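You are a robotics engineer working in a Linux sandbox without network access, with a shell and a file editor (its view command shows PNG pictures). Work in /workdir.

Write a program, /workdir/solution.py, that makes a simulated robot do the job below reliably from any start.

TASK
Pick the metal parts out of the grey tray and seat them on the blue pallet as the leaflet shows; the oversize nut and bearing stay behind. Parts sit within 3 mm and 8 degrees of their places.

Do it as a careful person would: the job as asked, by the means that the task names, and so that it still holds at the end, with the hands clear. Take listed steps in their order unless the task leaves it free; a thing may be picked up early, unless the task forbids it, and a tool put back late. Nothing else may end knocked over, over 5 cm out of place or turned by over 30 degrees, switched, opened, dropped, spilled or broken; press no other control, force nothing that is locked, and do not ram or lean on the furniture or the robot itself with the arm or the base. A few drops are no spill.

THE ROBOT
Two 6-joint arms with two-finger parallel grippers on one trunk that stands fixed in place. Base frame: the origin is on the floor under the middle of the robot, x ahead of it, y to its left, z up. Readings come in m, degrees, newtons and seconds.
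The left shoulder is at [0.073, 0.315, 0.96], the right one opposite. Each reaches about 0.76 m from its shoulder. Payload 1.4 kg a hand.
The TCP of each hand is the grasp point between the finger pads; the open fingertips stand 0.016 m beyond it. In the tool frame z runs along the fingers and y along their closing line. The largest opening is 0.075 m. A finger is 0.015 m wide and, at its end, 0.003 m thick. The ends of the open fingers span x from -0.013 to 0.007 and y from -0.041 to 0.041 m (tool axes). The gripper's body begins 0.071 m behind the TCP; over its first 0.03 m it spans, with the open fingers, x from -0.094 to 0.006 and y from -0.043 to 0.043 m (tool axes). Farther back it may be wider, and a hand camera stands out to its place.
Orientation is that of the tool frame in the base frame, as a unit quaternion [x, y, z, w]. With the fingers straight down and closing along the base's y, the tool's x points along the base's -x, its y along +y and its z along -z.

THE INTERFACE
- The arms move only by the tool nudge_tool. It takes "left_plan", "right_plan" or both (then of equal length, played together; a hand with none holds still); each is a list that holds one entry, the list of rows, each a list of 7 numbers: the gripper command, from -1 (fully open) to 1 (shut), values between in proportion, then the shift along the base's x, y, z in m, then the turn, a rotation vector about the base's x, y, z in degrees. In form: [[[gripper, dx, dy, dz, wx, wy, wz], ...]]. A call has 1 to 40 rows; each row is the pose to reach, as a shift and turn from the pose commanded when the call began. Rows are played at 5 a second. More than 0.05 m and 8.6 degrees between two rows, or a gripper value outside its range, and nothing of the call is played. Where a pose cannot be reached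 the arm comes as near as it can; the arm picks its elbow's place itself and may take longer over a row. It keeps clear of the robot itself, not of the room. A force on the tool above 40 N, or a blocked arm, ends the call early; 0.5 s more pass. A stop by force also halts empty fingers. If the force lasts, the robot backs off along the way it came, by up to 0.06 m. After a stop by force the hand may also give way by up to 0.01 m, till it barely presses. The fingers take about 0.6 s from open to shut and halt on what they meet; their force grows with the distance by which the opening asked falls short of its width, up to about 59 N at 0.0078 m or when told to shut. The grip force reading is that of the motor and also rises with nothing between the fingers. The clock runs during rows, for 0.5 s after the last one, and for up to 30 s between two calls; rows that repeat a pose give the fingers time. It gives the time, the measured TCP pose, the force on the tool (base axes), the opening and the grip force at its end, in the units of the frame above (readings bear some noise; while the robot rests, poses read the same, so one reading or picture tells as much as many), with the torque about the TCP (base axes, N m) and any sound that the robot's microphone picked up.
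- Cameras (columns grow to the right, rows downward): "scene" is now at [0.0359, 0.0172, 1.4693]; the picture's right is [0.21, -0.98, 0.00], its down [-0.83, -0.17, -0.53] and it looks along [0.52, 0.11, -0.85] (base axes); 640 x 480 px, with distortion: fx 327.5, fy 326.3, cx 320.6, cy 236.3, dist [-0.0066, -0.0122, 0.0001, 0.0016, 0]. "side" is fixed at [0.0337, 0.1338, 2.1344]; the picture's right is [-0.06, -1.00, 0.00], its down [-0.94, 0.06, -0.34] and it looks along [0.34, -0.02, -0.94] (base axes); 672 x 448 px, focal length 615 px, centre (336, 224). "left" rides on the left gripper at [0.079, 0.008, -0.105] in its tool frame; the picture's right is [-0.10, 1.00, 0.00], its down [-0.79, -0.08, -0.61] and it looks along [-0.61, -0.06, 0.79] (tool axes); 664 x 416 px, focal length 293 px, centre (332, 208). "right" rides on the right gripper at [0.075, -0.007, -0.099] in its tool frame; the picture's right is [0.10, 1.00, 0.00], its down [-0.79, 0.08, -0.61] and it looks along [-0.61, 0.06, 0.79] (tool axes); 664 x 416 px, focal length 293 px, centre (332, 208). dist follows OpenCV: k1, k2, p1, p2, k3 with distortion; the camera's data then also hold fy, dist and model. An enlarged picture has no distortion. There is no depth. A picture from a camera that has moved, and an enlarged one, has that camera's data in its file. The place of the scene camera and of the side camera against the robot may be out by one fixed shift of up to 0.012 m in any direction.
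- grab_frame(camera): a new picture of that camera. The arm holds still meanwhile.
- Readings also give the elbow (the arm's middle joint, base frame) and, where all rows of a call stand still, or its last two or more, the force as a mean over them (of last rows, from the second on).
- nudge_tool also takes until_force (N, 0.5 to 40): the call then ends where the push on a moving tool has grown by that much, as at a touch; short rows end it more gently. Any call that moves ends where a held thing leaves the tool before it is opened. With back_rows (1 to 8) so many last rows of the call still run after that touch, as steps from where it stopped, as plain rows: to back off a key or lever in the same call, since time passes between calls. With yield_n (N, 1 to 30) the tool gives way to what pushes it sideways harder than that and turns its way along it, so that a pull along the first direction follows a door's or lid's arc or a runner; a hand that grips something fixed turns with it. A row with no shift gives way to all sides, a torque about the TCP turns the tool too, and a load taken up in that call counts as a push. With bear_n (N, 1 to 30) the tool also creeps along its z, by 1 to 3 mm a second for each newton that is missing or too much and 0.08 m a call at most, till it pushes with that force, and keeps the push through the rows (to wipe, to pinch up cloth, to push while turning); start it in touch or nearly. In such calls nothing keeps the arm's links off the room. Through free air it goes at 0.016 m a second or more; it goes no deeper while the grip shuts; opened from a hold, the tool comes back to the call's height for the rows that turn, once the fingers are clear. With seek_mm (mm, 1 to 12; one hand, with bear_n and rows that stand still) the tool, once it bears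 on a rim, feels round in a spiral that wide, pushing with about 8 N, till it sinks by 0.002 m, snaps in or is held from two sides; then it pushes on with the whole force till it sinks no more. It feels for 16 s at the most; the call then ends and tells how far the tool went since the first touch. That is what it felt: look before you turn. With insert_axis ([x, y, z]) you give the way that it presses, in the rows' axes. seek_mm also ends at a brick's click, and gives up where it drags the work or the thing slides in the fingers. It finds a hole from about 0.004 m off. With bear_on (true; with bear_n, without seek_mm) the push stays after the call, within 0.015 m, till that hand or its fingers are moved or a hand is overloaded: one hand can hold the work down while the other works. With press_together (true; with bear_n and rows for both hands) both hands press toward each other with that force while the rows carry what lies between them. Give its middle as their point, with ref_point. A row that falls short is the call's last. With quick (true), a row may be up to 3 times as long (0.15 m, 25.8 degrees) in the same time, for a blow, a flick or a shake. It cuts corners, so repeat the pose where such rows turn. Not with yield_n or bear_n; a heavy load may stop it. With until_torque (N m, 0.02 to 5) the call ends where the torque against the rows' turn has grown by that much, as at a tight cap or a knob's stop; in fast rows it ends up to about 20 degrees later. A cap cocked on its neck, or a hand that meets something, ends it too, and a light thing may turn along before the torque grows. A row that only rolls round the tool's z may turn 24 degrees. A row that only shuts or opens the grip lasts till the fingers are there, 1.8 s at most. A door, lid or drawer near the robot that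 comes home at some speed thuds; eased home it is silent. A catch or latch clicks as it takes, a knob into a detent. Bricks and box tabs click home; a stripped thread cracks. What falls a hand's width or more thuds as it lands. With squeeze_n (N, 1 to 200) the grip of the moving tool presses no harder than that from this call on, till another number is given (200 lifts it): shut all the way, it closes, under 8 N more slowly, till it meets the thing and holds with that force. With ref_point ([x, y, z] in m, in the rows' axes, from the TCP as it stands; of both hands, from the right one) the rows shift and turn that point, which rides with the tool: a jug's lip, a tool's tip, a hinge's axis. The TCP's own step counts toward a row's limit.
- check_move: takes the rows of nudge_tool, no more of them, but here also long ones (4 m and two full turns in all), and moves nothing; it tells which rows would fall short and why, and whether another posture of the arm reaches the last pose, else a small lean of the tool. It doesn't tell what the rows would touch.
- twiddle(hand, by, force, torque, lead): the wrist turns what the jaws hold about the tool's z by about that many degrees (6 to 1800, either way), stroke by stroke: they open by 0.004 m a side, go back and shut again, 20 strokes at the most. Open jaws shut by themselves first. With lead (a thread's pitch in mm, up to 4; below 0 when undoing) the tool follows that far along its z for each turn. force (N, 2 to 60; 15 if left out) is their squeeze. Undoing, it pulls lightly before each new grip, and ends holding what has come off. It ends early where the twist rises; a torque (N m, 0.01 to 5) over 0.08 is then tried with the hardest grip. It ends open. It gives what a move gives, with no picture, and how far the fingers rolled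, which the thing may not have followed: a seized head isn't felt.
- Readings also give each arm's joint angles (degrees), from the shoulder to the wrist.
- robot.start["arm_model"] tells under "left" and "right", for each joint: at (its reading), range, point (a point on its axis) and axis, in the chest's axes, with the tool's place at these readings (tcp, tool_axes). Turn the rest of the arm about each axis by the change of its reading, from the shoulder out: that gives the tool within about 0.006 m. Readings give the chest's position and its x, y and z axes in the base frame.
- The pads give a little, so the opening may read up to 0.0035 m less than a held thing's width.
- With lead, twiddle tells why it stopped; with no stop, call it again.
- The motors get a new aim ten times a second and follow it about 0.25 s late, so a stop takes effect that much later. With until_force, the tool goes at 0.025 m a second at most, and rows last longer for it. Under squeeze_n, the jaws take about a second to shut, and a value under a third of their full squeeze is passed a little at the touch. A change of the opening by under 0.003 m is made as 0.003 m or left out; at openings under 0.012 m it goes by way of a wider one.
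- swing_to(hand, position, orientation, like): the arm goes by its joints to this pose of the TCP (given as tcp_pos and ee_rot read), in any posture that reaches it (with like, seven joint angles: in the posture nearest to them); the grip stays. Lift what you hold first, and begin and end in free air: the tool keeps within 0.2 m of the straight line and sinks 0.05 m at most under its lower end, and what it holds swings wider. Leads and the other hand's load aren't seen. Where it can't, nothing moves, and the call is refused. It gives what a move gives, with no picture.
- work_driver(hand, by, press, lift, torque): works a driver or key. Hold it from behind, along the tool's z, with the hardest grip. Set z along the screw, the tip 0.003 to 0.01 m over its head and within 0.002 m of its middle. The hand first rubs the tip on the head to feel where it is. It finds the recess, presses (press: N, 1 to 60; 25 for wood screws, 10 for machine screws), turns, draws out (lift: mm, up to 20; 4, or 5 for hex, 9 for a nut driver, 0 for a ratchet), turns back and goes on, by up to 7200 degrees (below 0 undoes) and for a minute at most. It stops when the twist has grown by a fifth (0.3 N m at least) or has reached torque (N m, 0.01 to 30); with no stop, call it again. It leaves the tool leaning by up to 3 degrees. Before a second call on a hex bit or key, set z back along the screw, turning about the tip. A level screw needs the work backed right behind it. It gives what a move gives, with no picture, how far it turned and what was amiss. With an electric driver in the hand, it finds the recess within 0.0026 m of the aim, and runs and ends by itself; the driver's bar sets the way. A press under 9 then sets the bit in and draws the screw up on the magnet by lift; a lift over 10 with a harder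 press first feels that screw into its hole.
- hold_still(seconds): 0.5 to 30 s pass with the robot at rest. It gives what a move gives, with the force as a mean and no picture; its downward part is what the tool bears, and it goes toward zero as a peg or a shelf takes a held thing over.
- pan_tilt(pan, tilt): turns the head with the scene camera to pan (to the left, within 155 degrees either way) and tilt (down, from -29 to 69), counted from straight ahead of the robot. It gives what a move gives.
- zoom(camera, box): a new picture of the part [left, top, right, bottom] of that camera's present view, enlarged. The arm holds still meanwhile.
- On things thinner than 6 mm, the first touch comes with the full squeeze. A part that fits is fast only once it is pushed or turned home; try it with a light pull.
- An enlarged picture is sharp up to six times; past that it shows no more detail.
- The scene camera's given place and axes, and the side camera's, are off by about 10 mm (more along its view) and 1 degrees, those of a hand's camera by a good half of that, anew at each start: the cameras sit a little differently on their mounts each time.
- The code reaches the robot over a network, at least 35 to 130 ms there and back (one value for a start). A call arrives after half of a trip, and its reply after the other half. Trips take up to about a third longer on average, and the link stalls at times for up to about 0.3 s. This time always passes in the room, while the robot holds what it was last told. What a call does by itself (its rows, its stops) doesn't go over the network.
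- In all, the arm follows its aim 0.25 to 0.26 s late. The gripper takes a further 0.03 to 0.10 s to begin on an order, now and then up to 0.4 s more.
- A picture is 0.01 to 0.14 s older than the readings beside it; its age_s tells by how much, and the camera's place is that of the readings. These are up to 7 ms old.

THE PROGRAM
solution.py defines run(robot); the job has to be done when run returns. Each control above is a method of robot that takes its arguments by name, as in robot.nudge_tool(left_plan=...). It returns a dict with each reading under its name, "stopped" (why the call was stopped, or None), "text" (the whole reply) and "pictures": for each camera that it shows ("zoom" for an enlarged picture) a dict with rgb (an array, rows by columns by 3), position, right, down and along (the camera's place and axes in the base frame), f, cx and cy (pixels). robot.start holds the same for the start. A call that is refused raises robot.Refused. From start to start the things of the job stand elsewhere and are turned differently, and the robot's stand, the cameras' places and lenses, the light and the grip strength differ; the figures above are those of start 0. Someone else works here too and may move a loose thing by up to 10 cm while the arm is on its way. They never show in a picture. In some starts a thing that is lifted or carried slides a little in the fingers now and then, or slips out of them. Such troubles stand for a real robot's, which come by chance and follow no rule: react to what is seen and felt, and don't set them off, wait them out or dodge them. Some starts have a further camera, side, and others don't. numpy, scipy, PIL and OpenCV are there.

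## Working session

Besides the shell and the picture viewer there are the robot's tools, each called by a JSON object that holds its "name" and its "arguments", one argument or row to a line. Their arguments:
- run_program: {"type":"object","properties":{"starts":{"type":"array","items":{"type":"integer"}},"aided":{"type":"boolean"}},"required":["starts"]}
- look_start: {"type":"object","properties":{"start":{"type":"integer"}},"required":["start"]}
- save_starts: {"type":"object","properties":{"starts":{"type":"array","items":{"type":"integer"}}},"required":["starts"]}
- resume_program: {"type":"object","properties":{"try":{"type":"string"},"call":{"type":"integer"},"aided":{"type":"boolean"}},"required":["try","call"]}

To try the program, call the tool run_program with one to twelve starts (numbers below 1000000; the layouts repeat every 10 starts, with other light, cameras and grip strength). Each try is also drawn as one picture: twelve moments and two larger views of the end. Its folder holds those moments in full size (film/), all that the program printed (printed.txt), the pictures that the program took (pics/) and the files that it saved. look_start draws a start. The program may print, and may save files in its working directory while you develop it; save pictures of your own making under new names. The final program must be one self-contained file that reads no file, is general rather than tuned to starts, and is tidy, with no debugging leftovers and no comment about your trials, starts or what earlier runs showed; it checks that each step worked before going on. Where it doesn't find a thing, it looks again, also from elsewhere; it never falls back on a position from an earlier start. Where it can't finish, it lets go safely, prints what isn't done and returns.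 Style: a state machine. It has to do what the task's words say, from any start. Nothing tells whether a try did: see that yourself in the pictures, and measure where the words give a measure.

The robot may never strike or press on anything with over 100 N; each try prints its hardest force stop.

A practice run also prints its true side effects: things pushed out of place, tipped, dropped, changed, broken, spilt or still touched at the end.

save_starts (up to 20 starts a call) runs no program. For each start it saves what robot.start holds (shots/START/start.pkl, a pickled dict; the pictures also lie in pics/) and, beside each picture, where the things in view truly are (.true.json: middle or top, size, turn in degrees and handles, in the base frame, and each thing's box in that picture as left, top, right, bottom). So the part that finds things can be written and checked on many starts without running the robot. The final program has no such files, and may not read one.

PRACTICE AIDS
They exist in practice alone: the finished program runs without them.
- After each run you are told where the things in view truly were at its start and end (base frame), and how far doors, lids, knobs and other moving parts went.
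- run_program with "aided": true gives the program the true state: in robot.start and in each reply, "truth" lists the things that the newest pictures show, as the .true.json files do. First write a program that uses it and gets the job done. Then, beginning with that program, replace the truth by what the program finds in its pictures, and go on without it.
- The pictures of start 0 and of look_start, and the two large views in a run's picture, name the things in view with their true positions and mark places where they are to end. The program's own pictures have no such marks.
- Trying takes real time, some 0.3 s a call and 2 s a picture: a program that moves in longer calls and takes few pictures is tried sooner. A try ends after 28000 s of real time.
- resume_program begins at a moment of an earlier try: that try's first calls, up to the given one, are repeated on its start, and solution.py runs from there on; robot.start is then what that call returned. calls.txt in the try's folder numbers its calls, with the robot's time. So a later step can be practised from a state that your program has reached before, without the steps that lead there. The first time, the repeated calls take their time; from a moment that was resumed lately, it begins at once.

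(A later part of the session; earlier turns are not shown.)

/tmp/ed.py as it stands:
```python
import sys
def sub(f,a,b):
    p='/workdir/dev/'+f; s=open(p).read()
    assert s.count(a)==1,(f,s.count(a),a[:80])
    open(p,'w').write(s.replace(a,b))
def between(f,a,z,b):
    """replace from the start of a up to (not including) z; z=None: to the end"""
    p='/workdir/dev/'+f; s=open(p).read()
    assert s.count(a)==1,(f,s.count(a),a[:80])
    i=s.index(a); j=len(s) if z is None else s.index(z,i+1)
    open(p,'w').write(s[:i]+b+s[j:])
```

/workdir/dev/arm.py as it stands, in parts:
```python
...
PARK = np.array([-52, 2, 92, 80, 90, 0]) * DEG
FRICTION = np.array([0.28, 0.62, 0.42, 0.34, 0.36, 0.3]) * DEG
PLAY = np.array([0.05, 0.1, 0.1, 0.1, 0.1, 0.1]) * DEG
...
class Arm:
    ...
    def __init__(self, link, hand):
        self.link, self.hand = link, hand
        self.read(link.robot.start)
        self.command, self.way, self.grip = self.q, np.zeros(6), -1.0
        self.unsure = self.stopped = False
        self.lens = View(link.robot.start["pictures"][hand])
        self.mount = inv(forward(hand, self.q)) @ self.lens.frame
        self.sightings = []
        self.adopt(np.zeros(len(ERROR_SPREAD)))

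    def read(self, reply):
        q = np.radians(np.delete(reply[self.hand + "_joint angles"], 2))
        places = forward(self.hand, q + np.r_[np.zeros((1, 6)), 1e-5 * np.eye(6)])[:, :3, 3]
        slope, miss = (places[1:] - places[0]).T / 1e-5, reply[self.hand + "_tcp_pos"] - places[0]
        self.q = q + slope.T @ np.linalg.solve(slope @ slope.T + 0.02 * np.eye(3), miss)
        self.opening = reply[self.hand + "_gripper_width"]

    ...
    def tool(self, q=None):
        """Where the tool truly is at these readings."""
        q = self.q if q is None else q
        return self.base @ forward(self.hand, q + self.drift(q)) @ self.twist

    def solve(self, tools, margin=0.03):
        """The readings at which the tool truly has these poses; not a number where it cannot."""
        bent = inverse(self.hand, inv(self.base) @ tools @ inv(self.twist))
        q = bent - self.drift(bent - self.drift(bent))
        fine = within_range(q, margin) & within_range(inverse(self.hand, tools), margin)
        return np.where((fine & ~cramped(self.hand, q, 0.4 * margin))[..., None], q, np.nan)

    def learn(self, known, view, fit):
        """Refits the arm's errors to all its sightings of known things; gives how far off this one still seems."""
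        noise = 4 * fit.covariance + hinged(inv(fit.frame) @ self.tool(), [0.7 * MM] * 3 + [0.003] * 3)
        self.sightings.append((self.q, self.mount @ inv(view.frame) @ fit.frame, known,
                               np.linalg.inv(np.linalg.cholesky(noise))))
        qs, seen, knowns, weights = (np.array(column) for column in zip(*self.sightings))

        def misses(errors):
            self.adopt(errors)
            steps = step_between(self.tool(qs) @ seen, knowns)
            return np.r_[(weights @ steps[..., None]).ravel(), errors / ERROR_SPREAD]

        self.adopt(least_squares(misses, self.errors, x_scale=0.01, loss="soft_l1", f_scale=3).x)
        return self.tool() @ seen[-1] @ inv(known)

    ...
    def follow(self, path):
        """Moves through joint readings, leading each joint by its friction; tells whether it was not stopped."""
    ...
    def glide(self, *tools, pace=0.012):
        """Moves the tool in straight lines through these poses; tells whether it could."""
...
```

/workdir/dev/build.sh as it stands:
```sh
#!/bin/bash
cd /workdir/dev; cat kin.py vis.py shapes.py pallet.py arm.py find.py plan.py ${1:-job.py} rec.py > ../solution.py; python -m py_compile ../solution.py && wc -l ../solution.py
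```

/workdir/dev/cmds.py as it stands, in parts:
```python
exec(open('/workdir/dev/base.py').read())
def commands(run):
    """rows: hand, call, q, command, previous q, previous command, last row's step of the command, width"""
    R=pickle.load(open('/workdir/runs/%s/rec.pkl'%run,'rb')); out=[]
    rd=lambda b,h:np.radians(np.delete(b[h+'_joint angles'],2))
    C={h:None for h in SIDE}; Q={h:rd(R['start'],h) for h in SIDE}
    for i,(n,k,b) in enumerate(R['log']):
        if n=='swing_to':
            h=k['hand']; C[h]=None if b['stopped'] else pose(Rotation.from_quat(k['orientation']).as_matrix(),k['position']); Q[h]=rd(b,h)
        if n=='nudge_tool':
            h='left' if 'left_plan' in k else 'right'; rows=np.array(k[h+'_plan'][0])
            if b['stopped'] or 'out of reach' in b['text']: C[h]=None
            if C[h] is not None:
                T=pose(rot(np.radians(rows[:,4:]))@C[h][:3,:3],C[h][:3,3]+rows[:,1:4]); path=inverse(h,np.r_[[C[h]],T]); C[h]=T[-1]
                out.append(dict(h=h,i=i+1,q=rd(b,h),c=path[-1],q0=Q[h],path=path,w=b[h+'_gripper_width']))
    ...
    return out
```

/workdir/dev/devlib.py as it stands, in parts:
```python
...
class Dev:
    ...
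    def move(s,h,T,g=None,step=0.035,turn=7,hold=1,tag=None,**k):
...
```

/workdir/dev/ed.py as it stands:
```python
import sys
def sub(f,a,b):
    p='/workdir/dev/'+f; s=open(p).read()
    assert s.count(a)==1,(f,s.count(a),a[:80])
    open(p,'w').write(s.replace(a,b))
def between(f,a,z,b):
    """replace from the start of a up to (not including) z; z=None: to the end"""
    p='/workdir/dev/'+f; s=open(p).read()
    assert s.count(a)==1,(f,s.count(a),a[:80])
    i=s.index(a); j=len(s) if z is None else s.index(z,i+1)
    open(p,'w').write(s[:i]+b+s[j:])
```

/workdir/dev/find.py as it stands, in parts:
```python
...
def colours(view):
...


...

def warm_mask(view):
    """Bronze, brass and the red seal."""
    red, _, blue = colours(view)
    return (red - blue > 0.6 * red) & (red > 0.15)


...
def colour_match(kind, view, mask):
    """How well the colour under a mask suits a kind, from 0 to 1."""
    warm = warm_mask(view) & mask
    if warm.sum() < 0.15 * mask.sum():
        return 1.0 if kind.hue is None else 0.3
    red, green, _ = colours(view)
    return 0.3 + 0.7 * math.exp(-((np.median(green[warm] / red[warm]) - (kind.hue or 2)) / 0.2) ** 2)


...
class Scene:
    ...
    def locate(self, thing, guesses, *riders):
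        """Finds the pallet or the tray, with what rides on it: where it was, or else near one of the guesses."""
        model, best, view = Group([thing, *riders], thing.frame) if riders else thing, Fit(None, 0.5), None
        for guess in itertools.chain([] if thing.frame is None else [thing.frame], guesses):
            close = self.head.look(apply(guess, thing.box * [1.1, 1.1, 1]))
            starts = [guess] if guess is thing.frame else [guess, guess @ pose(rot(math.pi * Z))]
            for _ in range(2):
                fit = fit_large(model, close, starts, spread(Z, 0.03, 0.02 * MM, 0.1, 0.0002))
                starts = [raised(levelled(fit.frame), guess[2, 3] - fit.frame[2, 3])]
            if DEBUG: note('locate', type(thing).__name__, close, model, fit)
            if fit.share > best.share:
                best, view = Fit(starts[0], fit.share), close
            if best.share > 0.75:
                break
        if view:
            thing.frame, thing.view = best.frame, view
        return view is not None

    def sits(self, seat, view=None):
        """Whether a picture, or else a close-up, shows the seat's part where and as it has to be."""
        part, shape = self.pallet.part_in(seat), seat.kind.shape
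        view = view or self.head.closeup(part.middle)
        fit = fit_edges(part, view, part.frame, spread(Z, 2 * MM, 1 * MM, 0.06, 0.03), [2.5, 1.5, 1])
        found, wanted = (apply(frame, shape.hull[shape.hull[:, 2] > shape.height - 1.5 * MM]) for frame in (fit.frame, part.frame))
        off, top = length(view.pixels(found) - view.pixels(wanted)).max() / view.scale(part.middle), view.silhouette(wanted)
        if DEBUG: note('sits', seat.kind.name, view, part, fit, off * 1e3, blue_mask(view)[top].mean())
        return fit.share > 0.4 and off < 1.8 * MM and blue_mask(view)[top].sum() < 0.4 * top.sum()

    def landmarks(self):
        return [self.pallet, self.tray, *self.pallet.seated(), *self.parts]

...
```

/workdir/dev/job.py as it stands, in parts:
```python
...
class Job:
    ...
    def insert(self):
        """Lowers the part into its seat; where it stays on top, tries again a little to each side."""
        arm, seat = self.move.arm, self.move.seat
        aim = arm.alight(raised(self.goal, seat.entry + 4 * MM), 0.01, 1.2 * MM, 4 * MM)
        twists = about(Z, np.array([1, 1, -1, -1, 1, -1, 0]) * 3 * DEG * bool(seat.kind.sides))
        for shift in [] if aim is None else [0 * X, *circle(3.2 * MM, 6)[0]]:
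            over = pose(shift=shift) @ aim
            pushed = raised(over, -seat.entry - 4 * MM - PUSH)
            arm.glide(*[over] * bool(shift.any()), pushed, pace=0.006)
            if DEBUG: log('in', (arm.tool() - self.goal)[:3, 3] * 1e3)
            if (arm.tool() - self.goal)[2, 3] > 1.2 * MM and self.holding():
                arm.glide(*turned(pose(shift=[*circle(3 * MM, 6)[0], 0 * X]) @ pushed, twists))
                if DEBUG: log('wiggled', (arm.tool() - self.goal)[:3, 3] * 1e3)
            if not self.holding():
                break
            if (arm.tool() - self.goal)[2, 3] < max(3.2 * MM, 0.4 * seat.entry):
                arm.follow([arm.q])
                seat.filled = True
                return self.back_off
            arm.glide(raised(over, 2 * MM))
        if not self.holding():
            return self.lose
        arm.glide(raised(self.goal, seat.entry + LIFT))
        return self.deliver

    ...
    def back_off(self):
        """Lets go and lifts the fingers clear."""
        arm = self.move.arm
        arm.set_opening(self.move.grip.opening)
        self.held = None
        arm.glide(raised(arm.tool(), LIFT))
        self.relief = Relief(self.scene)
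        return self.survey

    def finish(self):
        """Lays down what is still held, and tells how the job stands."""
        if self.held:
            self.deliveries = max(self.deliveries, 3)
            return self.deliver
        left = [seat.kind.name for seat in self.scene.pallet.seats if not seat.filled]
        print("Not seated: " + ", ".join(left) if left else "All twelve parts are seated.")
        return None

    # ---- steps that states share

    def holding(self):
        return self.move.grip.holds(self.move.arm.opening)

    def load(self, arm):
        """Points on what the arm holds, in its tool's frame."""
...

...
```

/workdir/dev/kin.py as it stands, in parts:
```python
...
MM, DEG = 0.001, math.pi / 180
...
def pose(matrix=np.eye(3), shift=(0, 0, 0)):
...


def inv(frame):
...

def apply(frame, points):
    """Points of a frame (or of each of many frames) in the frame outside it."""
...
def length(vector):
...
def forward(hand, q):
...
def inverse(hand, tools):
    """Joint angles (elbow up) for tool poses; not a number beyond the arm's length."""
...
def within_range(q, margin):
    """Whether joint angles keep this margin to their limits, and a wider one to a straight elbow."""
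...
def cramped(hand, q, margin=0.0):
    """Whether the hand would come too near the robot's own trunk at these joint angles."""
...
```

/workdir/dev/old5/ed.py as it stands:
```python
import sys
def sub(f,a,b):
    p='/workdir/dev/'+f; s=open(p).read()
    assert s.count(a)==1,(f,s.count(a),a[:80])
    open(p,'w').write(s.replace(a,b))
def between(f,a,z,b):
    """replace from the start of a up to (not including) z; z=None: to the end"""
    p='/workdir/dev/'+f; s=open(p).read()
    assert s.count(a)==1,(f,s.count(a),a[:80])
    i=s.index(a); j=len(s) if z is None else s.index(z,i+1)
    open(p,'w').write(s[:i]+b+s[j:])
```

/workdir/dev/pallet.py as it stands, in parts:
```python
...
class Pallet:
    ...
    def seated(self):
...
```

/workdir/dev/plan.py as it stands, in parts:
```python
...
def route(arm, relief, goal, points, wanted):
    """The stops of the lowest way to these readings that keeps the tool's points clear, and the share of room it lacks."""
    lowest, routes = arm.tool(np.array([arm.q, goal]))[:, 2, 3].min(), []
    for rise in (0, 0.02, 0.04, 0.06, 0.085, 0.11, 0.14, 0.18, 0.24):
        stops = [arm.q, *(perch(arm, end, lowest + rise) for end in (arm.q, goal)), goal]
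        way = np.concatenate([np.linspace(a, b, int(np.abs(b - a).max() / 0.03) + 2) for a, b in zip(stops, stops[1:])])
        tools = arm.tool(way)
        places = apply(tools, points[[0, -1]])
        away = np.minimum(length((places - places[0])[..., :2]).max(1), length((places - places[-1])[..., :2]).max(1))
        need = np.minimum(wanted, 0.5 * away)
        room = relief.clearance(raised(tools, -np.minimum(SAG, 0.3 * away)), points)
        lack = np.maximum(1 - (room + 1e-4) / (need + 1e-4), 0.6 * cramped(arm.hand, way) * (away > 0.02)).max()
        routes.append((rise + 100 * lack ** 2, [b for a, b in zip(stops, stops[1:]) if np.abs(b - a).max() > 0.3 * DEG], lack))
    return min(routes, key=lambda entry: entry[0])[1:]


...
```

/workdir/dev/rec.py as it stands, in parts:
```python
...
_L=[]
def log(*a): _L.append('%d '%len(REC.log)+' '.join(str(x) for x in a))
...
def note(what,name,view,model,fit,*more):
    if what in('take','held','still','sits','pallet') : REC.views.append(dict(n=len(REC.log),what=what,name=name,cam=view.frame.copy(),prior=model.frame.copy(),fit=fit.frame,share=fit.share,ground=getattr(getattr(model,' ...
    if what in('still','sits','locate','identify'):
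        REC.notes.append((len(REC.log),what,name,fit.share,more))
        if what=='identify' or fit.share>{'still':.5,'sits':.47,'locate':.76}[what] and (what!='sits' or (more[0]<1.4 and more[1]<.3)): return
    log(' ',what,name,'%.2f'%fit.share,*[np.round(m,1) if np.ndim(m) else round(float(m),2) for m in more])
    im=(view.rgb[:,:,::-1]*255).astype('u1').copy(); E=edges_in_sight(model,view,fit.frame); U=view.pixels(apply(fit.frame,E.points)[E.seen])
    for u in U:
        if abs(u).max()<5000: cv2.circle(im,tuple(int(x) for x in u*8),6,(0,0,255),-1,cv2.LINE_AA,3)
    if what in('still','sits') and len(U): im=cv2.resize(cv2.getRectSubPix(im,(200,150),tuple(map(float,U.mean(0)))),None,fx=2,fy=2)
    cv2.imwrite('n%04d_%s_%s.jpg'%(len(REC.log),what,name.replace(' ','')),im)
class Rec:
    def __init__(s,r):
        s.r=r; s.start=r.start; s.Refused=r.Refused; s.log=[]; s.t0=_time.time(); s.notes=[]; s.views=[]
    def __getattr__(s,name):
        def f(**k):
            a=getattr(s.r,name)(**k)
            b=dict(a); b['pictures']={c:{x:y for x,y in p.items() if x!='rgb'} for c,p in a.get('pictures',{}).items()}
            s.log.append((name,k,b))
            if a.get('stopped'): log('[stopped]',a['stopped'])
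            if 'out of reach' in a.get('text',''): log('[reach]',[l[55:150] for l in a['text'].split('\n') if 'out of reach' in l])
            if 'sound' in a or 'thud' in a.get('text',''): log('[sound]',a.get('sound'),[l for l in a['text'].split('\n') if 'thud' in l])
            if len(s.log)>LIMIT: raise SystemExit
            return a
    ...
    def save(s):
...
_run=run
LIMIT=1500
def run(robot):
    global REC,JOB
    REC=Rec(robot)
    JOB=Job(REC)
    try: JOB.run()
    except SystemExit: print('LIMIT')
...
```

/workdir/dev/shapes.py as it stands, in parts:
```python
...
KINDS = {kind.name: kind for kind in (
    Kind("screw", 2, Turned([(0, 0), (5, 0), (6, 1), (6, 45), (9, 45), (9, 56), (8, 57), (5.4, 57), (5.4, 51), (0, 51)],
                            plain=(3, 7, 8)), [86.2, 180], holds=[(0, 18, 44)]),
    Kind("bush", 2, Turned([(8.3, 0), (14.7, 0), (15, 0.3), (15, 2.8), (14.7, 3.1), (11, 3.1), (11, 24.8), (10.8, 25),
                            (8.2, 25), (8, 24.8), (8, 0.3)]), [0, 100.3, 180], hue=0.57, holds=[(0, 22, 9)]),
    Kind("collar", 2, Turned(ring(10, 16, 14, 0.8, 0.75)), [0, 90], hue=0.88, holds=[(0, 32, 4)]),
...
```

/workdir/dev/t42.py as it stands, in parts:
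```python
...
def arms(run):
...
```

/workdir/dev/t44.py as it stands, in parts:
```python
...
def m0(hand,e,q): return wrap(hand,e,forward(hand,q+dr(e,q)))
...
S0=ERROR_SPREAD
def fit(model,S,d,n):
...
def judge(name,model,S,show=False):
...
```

```bash
cd /workdir/dev; cat > t45.py <<'EOF'
__name__='x'
exec(open('/workdir/dev/t42.py').read())
for s in range(30,40):
    run='022_start%d'%s; A=arms(run); R=pickle.load(open('/workdir/runs/%s/rec.pkl'%run,'rb'))
    T=[l[2]['truth'] for l in R['log'] if l[2].get('truth') and l[0]=='grab_frame' and l[1]['camera']=='scene']
    offs=[]
    for v in R['views']:
        if v['what']=='sits' and v['name'] in('collar','bush'):
            p=apply(v['fit'],KINDS[v['name']].middle); t=min((t for t in T[-1] if v['name'] in t['name']),key=lambda t:length(t['centre']-p)); offs.append(p-t['centre'])
    o2=[]
    for v in R['views']:
        if v['what']=='still' and v['name'] in('nut','key') and v['ground']=='tray':
            p=apply(v['fit'],KINDS[v['name']].middle); t=min((t for t in T[0] if v['name'] in t['name']),key=lambda t:length(t['centre']-p)); o2.append(p-t['centre'])
    print(s,'head',np.median(offs,0)*1e3,np.median(o2,0)*1e3,end=' ')
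    for h,a in A.items():
        q=np.array([x[0] for x in a.sightings]); d=(a.tool(q)-forward(h,q))[:,:3,3]*1e3; print(h[0],d.mean(0),'sd',d.std(0).round(),end=' ')
    print()
EOF
OMP_NUM_THREADS=1 python t45.py
```

```text
30 head [ 1.2 -3.8 -1.1] [ 3.1 -4.1 -1.1] l [ 0.6 -1.  -2.4] sd [1. 2. 2.] r [-0.2 -2.6 -0. ] sd [2. 1. 2.] 
31 head [-17.9   8.   21.3] [-18.4   7.8  21.4] l [-20.6   8.5  21. ] sd [1. 2. 2.] r [-22.7  13.3  24.6] sd [3. 6. 5.] 
32 head [5.9 4.  5.5] [5.2 4.2 5.5] l [0.3 0.6 8.3] sd [3. 4. 3.] r [2.9 5.2 6.6] sd [2. 3. 3.] 
33 head [-5.7 -0.8 17.3] [-11.6   1.   17.3] l [-13.3   0.2  18. ] sd [1. 2. 1.] r [-7.7 -0.4 15.8] sd [ 4. 10.  5.] 
34 head [ 9.9 -2.6  8.5] [ 6.3 -2.   8.5] l [12.8  5.3  1. ] sd [6. 5. 5.] r [ 5.  -0.5 11.7] sd [3. 3. 4.] 
35 head [16.7  4.9 -9.3] [ 7.7  5.  -9.5] l [ 8.6  3.5 -9.9] sd [3. 2. 2.] r [ 13.6   2.1 -10.6] sd [2. 4. 3.] 
36 head [ 1.6 -0.1 -3.5] [ 1.6 -0.8 -3.5] l [-1.6 -0.1 -3.4] sd [2. 2. 4.] r [ 0.8 -0.6 -5.3] sd [4. 3. 3.] 
37 head [-2.7 -9.1 16.6] [ 0.1 -9.2 16.5] l [ 0.7 -4.2 12.9] sd [1. 3. 6.] r [-3.1 -9.7 15. ] sd [2. 4. 2.] 
38 head [ 1.9 -3.7 12.1] [-2.8 -3.6 12.2] l [2.5 4.1 3.7] sd [8. 7. 7.] r [-2.6 -1.5 14. ] sd [4. 3. 4.] 
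39 head [ 0.3 -6.3 11.5] [ 1.7 -7.1 11.6] l [ 2.  -4.2  9.9] sd [1. 1. 3.] r [ 0.  -8.5 10.6] sd [2. 4. 3.] 
```

```bash
cd /workdir/dev; cat > t46.py <<'EOF'
__name__='x'
exec(open('/workdir/dev/t42.py').read())
run='022_start32'; R=pickle.load(open('/workdir/runs/%s/rec.pkl'%run,'rb'))
for c in commands(run):
    if c['i'] in (185,186,189,190,191,192,226,231):
        P=c['path']; print(c['i'],'q0',c['q0']/DEG,'q',c['q']/DEG,'z',forward(c['h'],c['q'])[2,3]*1e3); 
        for p in P[-10:] if c['i'] in(189,231) else P[-2:]: print('    ',p/DEG,forward(c['h'],p)[:3,3]*1e3)
print(R['log'][188][2]['text'][:600])
EOF
OMP_NUM_THREADS=1 python t46.py
```

```text
185 q0 [-52.    2.4  92.   79.9  89.9  -0.3] q [42.4 56.8 30.2 64.2 87.5 -3.4] z 945.5993839459968
     [42.2 58.1 27.8 65.1 87.5 -3.5] [473.7  81.1 945.4]
     [42.7 58.4 27.4 65.  87.5 -3.6] [471.3  85.3 944.6]
186 q0 [42.4 56.8 30.2 64.2 87.5 -3.4] q [42.5 61.9 33.  56.1 87.8 -3.1] z 891.7565027879831
     [42.8 62.  33.2 56.5 88.2 -2.9] [481.9  94.6 889. ]
     [42.8 62.8 33.7 55.1 88.3 -2.8] [483.9  96.5 879.8]
189 q0 [42.5 61.9 33.  56.1 87.8 -3.1] q [43.3 65.7 36.6 47.2 89.8 -0.1] z 845.6895812838201
     [42.8 62.8 33.7 55.1 88.3 -2.8] [483.9  96.5 879.8]
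     [42.9 63.  33.4 55.2 88.4 -2.5] [483.8  97.2 879.9]
     [43.  64.1 32.4 54.2 88.8 -1.8] [487.7 101.9 875.7]
     [43.2 65.7 31.9 53.1 89.4 -0.9] [489.9 105.2 865.1]
     [43.4 67.1 31.1 52.4 89.9 -0.2] [491.7 107.9 856.2]
     [43.4 67.7 30.7 52.1 90.1  0.1] [492.4 109.  852.4]
     [43.4 66.3 32.9 51.  90.1  0.1] [491.8 108.6 855.9]
     [43.5 66.  35.5 48.7 90.1  0.2] [491.8 108.7 847. ]
     [43.5 65.9 37.7 46.6 90.1  0.2] [491.7 108.8 838.1]
     [43.5 65.9 38.6 45.7 90.1  0.2] [491.7 108.9 834. ]
190 q0 [43.3 65.7 36.6 47.2 89.8 -0.1] q [43.3 65.7 36.6 47.2 89.8 -0.1] z 845.6895812838201
     [43.5 65.9 38.6 45.7 90.1  0.2] [491.7 108.9 834. ]
     [43.5 65.9 38.6 45.7 90.1  0.2] [491.7 108.9 834. ]
191 q0 [43.3 65.7 36.6 47.2 89.8 -0.1] q [43.4 67.8 27.7 54.5 89.9 -0.2] z 865.885746962701
     [43.6 67.4 29.  53.6 90.1  0.2] [491.9 110.8 863.5]
     [43.6 67.9 27.1 55.  90.1  0.2] [491.9 110.7 867.5]
192 q0 [43.4 67.8 27.7 54.5 89.9 -0.2] q [43.  62.8 24.8 63.2 90.  -0.3] z 919.6520517912589
     [43.  61.5 26.8 61.  90.2  0. ] [484.4  95.1 924. ]
     [43.  60.5 26.7 62.2 90.2 -0.6] [482.1  92.1 933.1]
226 q0 [-51.9   2.1  92.1  79.9  90.    0. ] q [ 41.4  54.3  21.4  75.5  83.1 -11.4] z 1001.4950076676544
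     [ 41.2  52.   27.1  72.5  82.9 -11.4] [453.3  60.3 995.9]
     [ 41.7  52.3  26.8  72.5  82.9 -11.5] [450.8  64.6 995.4]
231 q0 [ 41.7  64.6  27.3  59.8  83.5 -10.9] q [42.5 66.  37.6 47.6 85.  -8.2] z 836.6046144640701
     [ 42.1  64.7  29.6  57.9  83.8 -10.6] [484.3  97.2 881. ]
     [ 42.   65.5  28.   58.8  84.  -10.3] [485.5  96.7 881.6]
     [42.2 66.3 28.5 57.3 84.3 -9.7] [486.9  99.6 872.5]
     [42.4 67.5 28.7 55.8 84.7 -8.9] [488.7 103.1 861.6]
     [42.6 68.7 27.6 54.7 85.  -8.3] [492.3 108.1 857.3]
     [42.6 69.3 27.3 54.3 85.1 -8.1] [492.9 109.4 853.5]
     [42.6 67.6 29.9 53.  85.1 -8.1] [492.4 108.9 857.1]
     [42.7 67.1 33.  50.4 85.2 -8. ] [492.3 109.  848.1]
     [42.7 66.9 35.5 48.2 85.2 -8. ] [492.2 109.2 839.2]
     [42.7 66.9 36.5 47.2 85.2 -8. ] [492.2 109.2 835.1]
time_s: 359.8
left_tcp_pos: [0.2193, 0.5044, 1.0215]
left_ee_rot: [-0.438, 0.898, 0.018, 0.047]
left_force: [-0.1, 0.8, 0.1]
left_wrist_torque: [-0.02, 0.01, -0.04]
left_gripper_width: 0.0306
left_grasp_force: 0.0
left_joint angles: [-52.3, 2.3, 0.0, 92.1, 80.0, 89.5, -0.3]
left_elbow: [0.0791, 0.324, 1.224]
right_tcp_pos: [0.494, 0.1102, 0.8459]
right_ee_rot: [-0.357, 0.896, 0.098, 0.244]
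right_force: [0.1, 0.1, 2.2]
right_wrist_torque: [-0.02, 0.05, 0.05]
right_gripper_width: 0.0336
right_grasp_force: 0.0
right_joint angles: [43.3, 65.7, 0.0, 36.6, 47.2, 89.8, -0.1]
right_elbow: [0.25, -0.12
```

```bash
cd /workdir/dev; cat > t47.py <<'EOF'
__name__='x'
exec(open('/workdir/dev/t42.py').read())
rows=[]
for s in range(30,40):
    run='022_start%d'%s; L=open('/workdir/runs/%s/log.txt'%run).read().split('\n')
    bad={int(l.split()[0]) for l in L if len(l.split())>1 and l.split()[1] in('in','wiggled','down','grip')}
    for c in commands(run):
        if c['i'] in bad or abs(c['path'][-1]-c['path'][0]).max()<1e-6 and len(c['path'])<4: continue
        rows.append(np.r_[c['q'],c['c']-c['q'],c['q']-c['q0'],(forward(c['h'],c['c'])-forward(c['h'],c['q']))[2,3],len(c['path']),s,c['i'],c['path'][-1]-c['path'][max(0,len(c['path'])-4)]])
A=np.array(rows); np.save('/tmp/lags.npy',A); print(len(A))
for lo,hi in((20,35),(35,45),(45,60),(60,80),(80,110),(110,170)):
    B=A[(A[:,2]>lo*DEG)&(A[:,2]<=hi*DEG)]; print('q3',lo,hi,len(B))
    for j in (1,2,3):
        print('   j%d'%(j+1),*['%s n%d %s'%('+-'[k],len(x),np.percentile(x,[5,25,50,75,95]).round(2).tolist() if len(x) else '') for k,sg in enumerate((1,-1)) for x in [B[sg*B[:,22+j]>1.5*DEG,6+j]/DEG]])
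EOF
OMP_NUM_THREADS=1 python t47.py
```

```text
2664
q3 20 35 90
   j2 + n50 [-1.08, -0.02, 0.45, 1.05, 1.82] - n12 [-2.12, -1.35, -1.21, -0.93, -0.61]
   j3 + n11 [-0.88, -0.45, 0.12, 0.9, 1.77] - n63 [-2.76, -1.16, -0.39, 0.64, 2.17]
   j4 + n38 [-0.97, 0.1, 0.4, 1.15, 1.73] - n20 [-1.89, -1.02, -0.52, -0.23, 0.56]
q3 35 45 244
   j2 + n91 [0.04, 0.49, 0.77, 1.0, 1.56] - n49 [-1.94, -1.35, -0.97, -0.64, -0.21]
   j3 + n47 [-1.08, -0.31, 0.17, 1.03, 1.88] - n142 [-1.96, -1.23, -0.71, -0.09, 0.7]
   j4 + n95 [-0.41, 0.02, 0.52, 0.81, 1.19] - n70 [-1.34, -0.7, -0.29, -0.03, 0.62]
q3 45 60 657
   j2 + n211 [0.22, 0.57, 0.76, 0.91, 1.32] - n132 [-1.4, -1.13, -0.96, -0.71, -0.38]
   j3 + n215 [-0.54, -0.04, 0.3, 0.63, 1.12] - n277 [-1.83, -1.16, -0.74, -0.41, 0.11]
   j4 + n228 [-0.18, 0.27, 0.47, 0.76, 1.19] - n263 [-0.98, -0.6, -0.33, -0.05, 0.44]
q3 60 80 482
   j2 + n199 [0.31, 0.53, 0.74, 0.91, 1.23] - n136 [-1.35, -1.1, -0.95, -0.76, -0.47]
   j3 + n127 [-0.25, 0.13, 0.41, 0.65, 1.0] - n135 [-1.46, -1.02, -0.74, -0.45, -0.03]
   j4 + n142 [-0.03, 0.25, 0.49, 0.77, 1.16] - n194 [-1.24, -0.66, -0.41, -0.14, 0.24]
q3 80 110 820
   j2 + n290 [0.33, 0.52, 0.66, 0.83, 1.1] - n377 [-1.16, -0.92, -0.72, -0.52, -0.31]
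   j3 + n280 [-0.08, 0.22, 0.42, 0.62, 0.91] - n162 [-1.3, -0.92, -0.66, -0.46, -0.25]
   j4 + n244 [0.07, 0.3, 0.48, 0.65, 0.97] - n265 [-1.11, -0.67, -0.44, -0.19, 0.05]
q3 110 170 371
   j2 + n205 [0.19, 0.38, 0.51, 0.65, 0.83] - n116 [-1.1, -0.9, -0.77, -0.61, -0.36]
   j3 + n119 [0.13, 0.27, 0.43, 0.59, 0.77] - n47 [-0.96, -0.64, -0.51, -0.36, -0.1]
   j4 + n98 [-0.35, 0.17, 0.38, 0.56, 0.82] - n230 [-1.47, -0.99, -0.61, -0.34, -0.06]
```

```bash
cd /workdir/dev; grep -B6 -A6 LOST ../runs/019_start25/log.txt | cut -c1-200 | head -40; cat moved.py | head -20; python moved.py '022_*' 2>&1 | tail -20
```

```text
147 grip 20.6 off [-1.7  1.6 -0.2]
148 deliver
148 R0.9 a32 t32 j6=7 w22 seat
149 [stopped] stopped in row 6 (right hand): the held thing left the tool; the commanded pose is now the measured one
149 deliver
149 lose
149 LOST bush 0.0 [419.4 141.3 896.5]
149 back_off
151 survey
152 RECENTRE [-0.9 -0.4 -1.   0.4  0.1  0.2]
158 choose
158 bush R1.8 a32 t32 j6=5 w22 @0.38,0.19,0.81
158 take
# when things moved while not in a hand (from the truth of aided runs)
import pickle,sys,numpy as np
np.set_printoptions(precision=3,suppress=True)
for run in sys.argv[1].split(','):
    R=pickle.load(open('/workdir/runs/%s/rec.pkl'%run,'rb')); last={}
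    for i,(n,k,a) in enumerate(R['log']):
        for t in a.get('truth') or []:
            name=t.get('name') or t.get('thing')
            if not any(w in name for w in sys.argv[2].split(',')): continue
            p=np.array(t['centre'])
            if name in last and np.linalg.norm(p-last[name][1])>.0025: print(run,name,'calls',last[name][0],i+1,last[name][1],'->',p,t['yaw'])
            last[name]=(i+1,p)
Traceback (most recent call last):
  File "/workdir/dev/moved.py", line 5, in <module>
    R=pickle.load(open('/workdir/runs/%s/rec.pkl'%run,'rb')); last={}
                  ~~~~^^^^^^^^^^^^^^^^^^^^^^^^^^^^^^^^^^^^^
FileNotFoundError: [Errno 2] No such file or directory: '/workdir/runs/022_*/rec.pkl'
```

```bash
cd /workdir/dev; cat > /tmp/e2.py <<'EOF'
from ed import *
sub('find.py','''def warm_mask(view):
    """Bronze, brass and the red seal."""
    red, _, blue = colours(view)
    return (red - blue > 0.6 * red) & (red > 0.15)''','''def warm_mask(view, least=0.6):
    """Bronze, brass and the red seal."""
    red, _, blue = colours(view)
    return (red - blue > least * red) & (red > 0.15)''')
sub('find.py','''    warm = warm_mask(view) & mask
''','''    warm = warm_mask(view, 0.42 if kind.hue else 0.6) & mask
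''')
sub('find.py','off < 1.8 * MM','off < 2.2 * MM')
sub('find.py','if best.share > 0.75:','if best.share > 0.64:')
sub('rec.py',"'locate':.76}","'locate':.64}")
sub('rec.py',"more[0]<1.4","more[0]<1.7")
sub('plan.py','0.6 * cramped(arm.hand, way) * (away > 0.02)','0.6 * cramped(arm.hand, way, -0.015) * (away > 0.02)')
sub('job.py','''                arm.follow([arm.q])
                seat.filled = True''','''                seat.filled = True''')
sub('job.py','''        """Lets go and lifts the fingers clear."""
        arm = self.move.arm
''','''        """Stops pressing, lets go and lifts the fingers clear."""
        arm = self.move.arm
        arm.follow([arm.q])
''')
sub('arm.py','''within_range(inverse(self.hand, tools), margin)''','''within_range(inverse(self.hand, pose(shift=-self.offset) @ tools), margin)''')
sub('arm.py','''        self.sightings = []
''','''        self.sightings, self.offset = [], np.zeros(3)
''')
sub('arm.py','''        return self.tool() @ seen[-1] @ inv(known)''','''        self.offset = (self.tool(qs) - forward(self.hand, qs))[:, :3, 3].mean(0)
        return self.tool() @ seen[-1] @ inv(known)''')
sub('arm.py','FRICTION = np.array([0.28, 0.62, 0.42, 0.34, 0.36, 0.3]) * DEG','FRICTION = np.array([0.28, 0.74, 0.48, 0.42, 0.36, 0.3]) * DEG')
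sub('arm.py','''                return None
            miss = (self.tool() - tool)[:3, 3]
''','''                return None
            if (self.tool() - aim)[2, 3] > 6 * MM:
                self.glide(aim)
            miss = (self.tool() - tool)[:3, 3]
''')
sub('find.py','''        return [self.pallet, self.tray, *self.pallet.seated(), *self.parts]''','''        """All that has sure edges, which a loose screw has not."""
        return [self.pallet, self.tray, *self.pallet.seated(), *(part for part in self.parts if part.kind.name != "screw")]''')
EOF
PYTHONPATH=. python /tmp/e2.py && ./build.sh; cat > t48.py <<'EOF'
__name__='x'
exec(open('/workdir/dev/t44.py').read())
np.set_printoptions(precision=2)
mu=np.zeros(18); S=S0.copy()
for it in range(4):
    m=lambda hand,e,q,mu=mu: m0(hand,e+mu,q)
    judge('it%d'%it,m,S)
    rs=[fit(m,S,d,999) for d in D]; E=np.array([r.x+mu for r in rs]); V=np.mean([np.diag(np.linalg.inv(r.jac.T@r.jac)) for r in rs],0)
    mu=E.mean(0); mu[[0,4,5,11,13,15,17]]=0; S=np.sqrt(((E-mu)**2).mean(0)+V)
    print(mu*1e3,'\n',S*1e3)
EOF
OMP_NUM_THREADS=1 python t48.py
```

```text
2097 ../solution.py
it0 pred rms [1.71 1.8  1.18 0.26 0.26 0.22] p95 4.7 fit rms [1.06 1.32 0.68 0.2  0.18 0.18] cost 2178
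[  0.     8.34  10.96  -9.52   0.     0.     9.34   4.79  13.41   9.45  -1.61   0.     7.27   0.   -19.75   0.    -0.66   0.  ] 
 [12.02  7.6   8.78 42.67 26.06 38.17  4.58  9.2   5.18  6.06 14.29  6.63 10.08  4.26  6.78  5.73  7.4  11.48]
it1 pred rms [1.56 1.75 0.99 0.24 0.24 0.22] p95 4.6 fit rms [1.06 1.32 0.68 0.2  0.18 0.18] cost 2246
[  0.     8.57  11.37  -9.89   0.     0.     9.43   4.69  13.84   9.82  -1.57   0.     7.33   0.   -20.     0.    -0.67   0.  ] 
 [11.87  6.11  7.8  42.58 26.02 38.12  3.68  6.24  4.03  4.88 14.27  6.6   9.94  3.68  6.04  5.59  7.26 11.48]
it2 pred rms [1.55 1.75 0.97 0.24 0.24 0.22] p95 4.5 fit rms [1.06 1.32 0.69 0.2  0.18 0.18] cost 2262
[  0.     8.55  11.52 -10.02   0.     0.     9.46   4.49  14.04   9.92  -1.56   0.     7.34   0.   -19.99   0.    -0.68   0.  ] 
 [11.87  5.66  7.61 42.56 26.03 38.12  3.36  4.9   3.64  4.47 14.28  6.6   9.92  3.56  5.9   5.57  7.23 11.51]
it3 pred rms [1.54 1.75 0.96 0.24 0.24 0.22] p95 4.6 fit rms [1.06 1.33 0.69 0.2  0.18 0.18] cost 2268
[  0.     8.51  11.6  -10.07   0.     0.     9.48   4.32  14.15   9.96  -1.55   0.     7.35   0.   -19.97   0.    -0.68   0.  ] 
 [11.87  5.47  7.56 42.56 26.03 38.12  3.22  4.13  3.48  4.28 14.29  6.6   9.92  3.53  5.86  5.57  7.22 11.53]
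```

```bash
cd /workdir/dev; cat > /tmp/e3.py <<'EOF'
from ed import *
sub('rec.py','''        def f(**k):
''','''        def f(**k):
            if DROP and name=='nudge_tool' and JOB.held and JOB.holding() and _L and _state() in('deliver','take','line_up'):
                key=list(k)[0]; rows=[list(x) for x in k[key][0]]
                if len(rows)>=4 and s.dice.uniform()<DROP*len(rows)/16:
                    i=s.dice.integers(1,len(rows)-1); n=len(rows); rows=rows[:i+1]+[list(rows[min(j,n-1)]) for j in range(i+1,max(n,i+7))]
                    for x in rows[i:i+3]: x[0]=float(np.clip(1-2*(JOB.move.grip.width+.006)/.075,-1,1))
                    if len(rows)<=40: k={key:[rows]}; log('DROP',JOB.held.kind.name,'row',i,'of',n,(JOB.move.arm.tool()[:3,3]+rows[i][1:4])*1e3)
''')
sub('rec.py','s.notes=[]; s.views=[]','s.notes=[]; s.views=[]; s.dice=np.random.default_rng(int(r.start["pictures"]["scene"]["rgb"].sum()))')
sub('rec.py','LIMIT=1500','''LIMIT=1500
DROP=0.17
def _state():
    for l in _L[::-1]:
        w=l.split()
        if len(w)==2 and hasattr(Job,w[1]): return w[1]''')
EOF
PYTHONPATH=. python /tmp/e3.py && ./build.sh
```

```text
2108 ../solution.py
```

{"name": "run_program", "arguments": {
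  "starts": [40,41,42,43,44,45],
  "aided": true
}}

```text
start 40: the program ran to its end; ended at 1436 s after 840 calls; force stops 0; side effects: none; picture: runs/023_start40/film.png
truly, at the start (base frame, m): kit pallet middle [0.513, -0.117, 0.761], turned -43.0 degrees; cap screw middle [0.521, 0.417, 0.812], turned 16.0 degrees; cap screw middle [0.548, 0.193, 0.812], turned -7.0 degrees; bronze bush middle [0.594, 0.44, 0.817], turned -82.0 degrees; bronze bush middle [0.543, 0.267, 0.817], turned -82.0 degrees; shaft collar middle [0.627, 0.182, 0.811], turned 118.0 degrees; shaft collar middle [0.468, 0.294, 0.811], turned -7.0 degrees; toothed pulley middle [0.527, 0.338, 0.817], turned -82.0 degrees; ball bearing middle [0.454, 0.358, 0.811], turned -82.0 degrees; steel nut middle [0.615, 0.312, 0.811], turned -68.0 degrees; steel nut middle [0.439, 0.421, 0.811], turned -41.0 degrees; parallel key middle [0.597, 0.37, 0.81], turned -20.0 degrees; parallel key middle [0.481, 0.17, 0.81], turned 22.0 degrees; oversize nut middle [0.462, 0.234, 0.813], turned -62.0 degrees; grey picking tray middle [0.53, 0.302, 0.799], turned 8.0 degrees
truly, at the end (base frame, m): kit pallet middle [0.513, -0.117, 0.761], turned -43.0 degrees; cap screw middle [0.479, -0.012, 0.775], turned -2.0 degrees; cap screw middle [0.427, 0.023, 0.748], turned -170.0 degrees; bronze bush middle [0.617, -0.14, 0.777], turned 147.0 degrees; bronze bush middle [0.572, -0.098, 0.777], turned 136.0 degrees; shaft collar middle [0.443, -0.051, 0.772], turned -131.0 degrees; shaft collar middle [0.484, -0.089, 0.772], turned 32.0 degrees; toothed pulley middle [0.532, -0.135, 0.778], turned 107.0 degrees; ball bearing middle [0.582, -0.178, 0.767], turned -167.0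 degrees; steel nut middle [0.442, -0.125, 0.766], turned -103.0 degrees; steel nut middle [0.404, -0.088, 0.766], turned -163.0 degrees; parallel key middle [0.54, -0.216, 0.767], turned -44.0 degrees; parallel key middle [0.489, -0.169, 0.767], turned -43.0 degrees; oversize nut middle [0.462, 0.234, 0.813], turned -62.0 degrees; grey picking tray middle [0.53, 0.302, 0.799], turned 8.0 degrees
Not seated: screw
real 1446 cpu 236

start 41: the program ran to its end; ended at 1106 s after 664 calls; force stops 0; side effects: none; picture: runs/023_start41/film.png
truly, at the start (base frame, m): kit pallet middle [0.451, -0.28, 0.761], turned -18.0 degrees; cap screw middle [0.405, 0.219, 0.812], turned 15.0 degrees; cap screw middle [0.431, -0.006, 0.812], turned -6.0 degrees; bronze bush middle [0.478, 0.241, 0.817], turned -83.0 degrees; bronze bush middle [0.426, 0.069, 0.817], turned -83.0 degrees; shaft collar middle [0.51, -0.017, 0.811], turned 117.0 degrees; shaft collar middle [0.352, 0.096, 0.811], turned -8.0 degrees; toothed pulley middle [0.411, 0.14, 0.817], turned -83.0 degrees; ball bearing middle [0.337, 0.16, 0.811], turned -83.0 degrees; steel nut middle [0.499, 0.113, 0.811], turned -69.0 degrees; steel nut middle [0.323, 0.223, 0.811], turned -42.0 degrees; parallel key middle [0.481, 0.171, 0.81], turned -21.0 degrees; parallel key middle [0.364, -0.028, 0.81], turned 21.0 degrees; oversize nut middle [0.346, 0.036, 0.813], turned -63.0 degrees; leaflet middle [0.743, -0.211, 0.873], turned -83.0 degrees; oversize bearing middle [0.493, 0.048, 0.811], turned -83.0 degrees
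truly, at the end (base frame, m): kit pallet middle [0.451, -0.28, 0.761], turned -18.0 degrees; cap screw middle [0.429, -0.217, 0.775], turned -6.0 degrees; cap screw middle [0.377, -0.199, 0.775], turned -43.0 degrees; bronze bush middle [0.555, -0.256, 0.777], turned -64.0 degrees; bronze bush middle [0.496, -0.238, 0.777], turned -55.0 degrees; shaft collar middle [0.412, -0.268, 0.772], turned 76.0 degrees; shaft collar middle [0.359, -0.25, 0.772], turned 7.0 degrees; toothed pulley middle [0.476, -0.288, 0.778], turned -142.0 degrees; ball bearing middle [0.54, -0.306, 0.767], turned -95.0 degrees; steel nut middle [0.391, -0.318, 0.766], turned 102.0 degrees; steel nut middle [0.342, -0.302, 0.766], turned -138.0 degrees; parallel key middle [0.519, -0.359, 0.767], turned -18.0 degrees; parallel key middle [0.452, -0.336, 0.767], turned -18.0 degrees
All twelve parts are seated.
real 1071 cpu 193

start 42: the program ran to its end; ended at 1705 s after 956 calls; force stops 1, the hardest at 40 N; side effects: none; picture: runs/023_start42/film.png
truly, at the start (base frame, m): kit pallet middle [0.468, -0.264, 0.761], turned 64.0 degrees; cap screw middle [0.491, 0.262, 0.812], turned 9.0 degrees; cap screw middle [0.489, 0.036, 0.812], turned -14.0 degrees; bronze bush middle [0.566, 0.275, 0.817], turned -89.0 degrees; bronze bush middle [0.494, 0.111, 0.817], turned -89.0 degrees; shaft collar middle [0.567, 0.015, 0.811], turned 111.0 degrees; shaft collar middle [0.423, 0.146, 0.811], turned -14.0 degrees; toothed pulley middle [0.487, 0.183, 0.817], turned -89.0 degrees; ball bearing middle [0.417, 0.212, 0.811], turned -89.0 degrees; steel nut middle [0.571, 0.145, 0.811], turned -75.0 degrees; steel nut middle [0.41, 0.276, 0.811], turned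 -48.0 degrees; parallel key middle [0.561, 0.205, 0.81], turned -27.0 degrees; parallel key middle [0.421, 0.022, 0.81], turned 15.0 degrees; oversize nut middle [0.41, 0.088, 0.813], turned -69.0 degrees; oversize bearing middle [0.558, 0.081, 0.811], turned -89.0 degrees; grey picking tray middle [0.485, 0.147, 0.799], turned 1.0 degrees
truly, at the end (base frame, m): kit pallet middle [0.468, -0.264, 0.761], turned 64.0 degrees; cap screw middle [0.447, 0.16, 0.812], turned 25.0 degrees; cap screw middle [0.378, -0.327, 0.775], turned -33.0 degrees; bronze bush middle [0.459, -0.158, 0.777], turned -116.0 degrees; bronze bush middle [0.433, -0.213, 0.777], turned -111.0 degrees; shaft collar middle [0.451, -0.3, 0.772], turned 39.0 degrees; shaft collar middle [0.427, -0.35, 0.772], turned -35.0 degrees; toothed pulley middle [0.48, -0.241, 0.778], turned -9.0 degrees; ball bearing middle [0.506, -0.181, 0.767], turned 116.0 degrees; steel nut middle [0.496, -0.328, 0.766], turned -116.0 degrees; steel nut middle [0.475, -0.375, 0.766], turned -56.0 degrees; parallel key middle [0.556, -0.208, 0.767], turned -116.0 degrees; parallel key middle [0.525, -0.271, 0.767], turned 64.0 degrees
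Not seated: screw
real 1658 cpu 296

start 43: the program ran to its end; ended at 1634 s after 970 calls; force stops 0; side effects: none; picture: runs/023_start43/film.png
truly, at the start (base frame, m): kit pallet middle [0.433, -0.393, 0.761], turned 93.0 degrees; cap screw middle [0.474, 0.161, 0.812], turned 9.0 degrees; cap screw middle [0.472, -0.065, 0.812], turned -14.0 degrees; bronze bush middle [0.549, 0.174, 0.817], turned -90.0 degrees; bronze bush middle [0.477, 0.01, 0.817], turned -90.0 degrees; shaft collar middle [0.549, -0.086, 0.811], turned 110.0 degrees; shaft collar middle [0.406, 0.045, 0.811], turned -15.0 degrees; toothed pulley middle [0.47, 0.082, 0.817], turned -90.0 degrees; ball bearing middle [0.4, 0.111, 0.811], turned -90.0 degrees; steel nut middle [0.554, 0.044, 0.811], turned -76.0 degrees; steel nut middle [0.393, 0.175, 0.811], turned -49.0 degrees; parallel key middle [0.544, 0.104, 0.81], turned -28.0 degrees; parallel key middle [0.403, -0.079, 0.81], turned 14.0 degrees; oversize nut middle [0.393, -0.013, 0.813], turned -70.0 degrees; oversize bearing middle [0.541, -0.02, 0.811], turned -90.0 degrees; grey picking tray middle [0.468, 0.046, 0.799], turned 0.0 degrees
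truly, at the end (base frame, m): kit pallet middle [0.433, -0.393, 0.761], turned 93.0 degrees; cap screw middle [0.385, -0.491, 0.775], turned 74.0 degrees; cap screw middle [0.382, -0.436, 0.775], turned -38.0 degrees; bronze bush middle [0.375, -0.304, 0.777], turned 3.0 degrees; bronze bush middle [0.378, -0.366, 0.777], turned -130.0 degrees; shaft collar middle [0.435, -0.433, 0.772], turned 120.0 degrees; shaft collar middle [0.438, -0.489, 0.772], turned -77.0 degrees; toothed pulley middle [0.432, -0.367, 0.778], turned -149.0 degrees; ball bearing middle [0.426, -0.301, 0.767], turned 20.0 degrees; steel nut middle [0.492, -0.488, 0.766], turned -147.0 degrees; steel nut middle [0.518, -0.017, 0.824], turned -80.0 degrees; parallel key middle [0.482, -0.303, 0.767], turned -87.0 degrees; parallel key middle [0.486, -0.372, 0.767], turned -87.0 degrees
Not seated: bush, nut
real 1618 cpu 287

start 44: the program ran to its end; ended at 2026 s after 1099 calls; force stops 1, the hardest at 40 N; side effects: none; picture: runs/023_start44/film.png
truly, at the start (base frame, m): kit pallet middle [0.517, -0.282, 0.761], turned 170.0 degrees; cap screw middle [0.533, 0.283, 0.812], turned 4.0 degrees; cap screw middle [0.513, 0.058, 0.812], turned -18.0 degrees; bronze bush middle [0.609, 0.29, 0.817], turned -94.0 degrees; bronze bush middle [0.523, 0.132, 0.817], turned -94.0 degrees; shaft collar middle [0.588, 0.031, 0.811], turned 106.0 degrees; shaft collar middle [0.456, 0.173, 0.811], turned -19.0 degrees; toothed pulley middle [0.522, 0.204, 0.817], turned -94.0 degrees; ball bearing middle [0.455, 0.239, 0.811], turned -94.0 degrees; steel nut middle [0.603, 0.16, 0.811], turned -80.0 degrees; steel nut middle [0.453, 0.303, 0.811], turned -53.0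 degrees; parallel key middle [0.598, 0.221, 0.81], turned -32.0 degrees; parallel key middle [0.443, 0.049, 0.81], turned 10.0 degrees; oversize nut middle [0.438, 0.116, 0.813], turned -74.0 degrees; oversize bearing middle [0.585, 0.097, 0.811], turned -94.0 degrees; grey picking tray middle [0.518, 0.168, 0.799], turned -4.0 degrees
truly, at the end (base frame, m): kit pallet middle [0.517, -0.282, 0.761], turned 170.0 degrees; cap screw middle [0.603, -0.351, 0.775], turned 78.0 degrees; cap screw middle [0.548, -0.342, 0.775], turned -163.0 degrees; bronze bush middle [0.417, -0.319, 0.777], turned 105.0 degrees; bronze bush middle [0.478, -0.33, 0.777], turned -175.0 degrees; shaft collar middle [0.557, -0.288, 0.772], turned 103.0 degrees; shaft collar middle [0.611, -0.298, 0.772], turned -2.0 degrees; toothed pulley middle [0.491, -0.278, 0.778], turned 34.0 degrees; ball bearing middle [0.362, 0.044, 0.747], turned 97.0 degrees; steel nut middle [0.632, 0.187, 0.811], turned -80.0 degrees; steel nut middle [0.388, -0.006, 0.746], turned -126.0 degrees; parallel key middle [0.439, -0.214, 0.767], turned -10.0 degrees; parallel key middle [0.509, -0.225, 0.767], turned -10.0 degrees
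Not seated: bearing, nut, nut
real 1818 cpu 298

start 45: the program ran to its end; ended at 1190 s after 731 calls; force stops 0; side effects: none; picture: runs/023_start45/film.png
truly, at the start (base frame, m): kit pallet middle [0.419, -0.241, 0.761], turned -160.0 degrees; cap screw middle [0.374, 0.344, 0.812], turned 10.0 degrees; cap screw middle [0.375, 0.118, 0.812], turned -13.0 degrees; bronze bush middle [0.448, 0.359, 0.817], turned -89.0 degrees; bronze bush middle [0.378, 0.193, 0.817], turned -89.0 degrees; shaft collar middle [0.452, 0.099, 0.811], turned 111.0 degrees; shaft collar middle [0.307, 0.228, 0.811], turned -14.0 degrees; toothed pulley middle [0.37, 0.265, 0.817], turned -89.0 degrees; ball bearing middle [0.3, 0.294, 0.811], turned -89.0 degrees; steel nut middle [0.455, 0.229, 0.811], turned -75.0 degrees; steel nut middle [0.292, 0.357, 0.811], turned -48.0 degrees; parallel key middle [0.444, 0.289, 0.81], turned -27.0 degrees; parallel key middle [0.306, 0.104, 0.81], turned 15.0 degrees; oversize nut middle [0.295, 0.169, 0.813], turned -69.0 degrees; grey picking tray middle [0.369, 0.229, 0.799], turned 1.0 degrees; oversize bearing middle [0.443, 0.165, 0.811], turned -89.0 degrees
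truly, at the end (base frame, m): kit pallet middle [0.419, -0.241, 0.761], turned -160.0 degrees; cap screw middle [0.528, -0.258, 0.775], turned 95.0 degrees; cap screw middle [0.476, -0.277, 0.775], turned -22.0 degrees; bronze bush middle [0.41, -0.302, 0.777], turned 145.0 degrees; bronze bush middle [0.404, 0.144, 0.822], turned -91.0 degrees; shaft collar middle [0.509, -0.207, 0.772], turned 8.0 degrees; shaft collar middle [0.457, -0.227, 0.772], turned -127.0 degrees; toothed pulley middle [0.395, -0.25, 0.778], turned -168.0 degrees; ball bearing middle [0.334, -0.275, 0.767], turned 158.0 degrees; steel nut middle [0.444, -0.174, 0.766], turned -159.0 degrees; steel nut middle [0.493, -0.156, 0.766], turned -100.0 degrees; parallel key middle [0.318, -0.221, 0.767], turned 20.0 degrees; parallel key middle [0.384, -0.197, 0.767], turned 20.0 degrees; grey picking tray middle [0.369, 0.229, 0.799], turned 1.0 degrees; oversize nut middle [0.295, 0.169, 0.813], turned -69.0 degrees
Not seated: bush
real 1193 cpu 222
```

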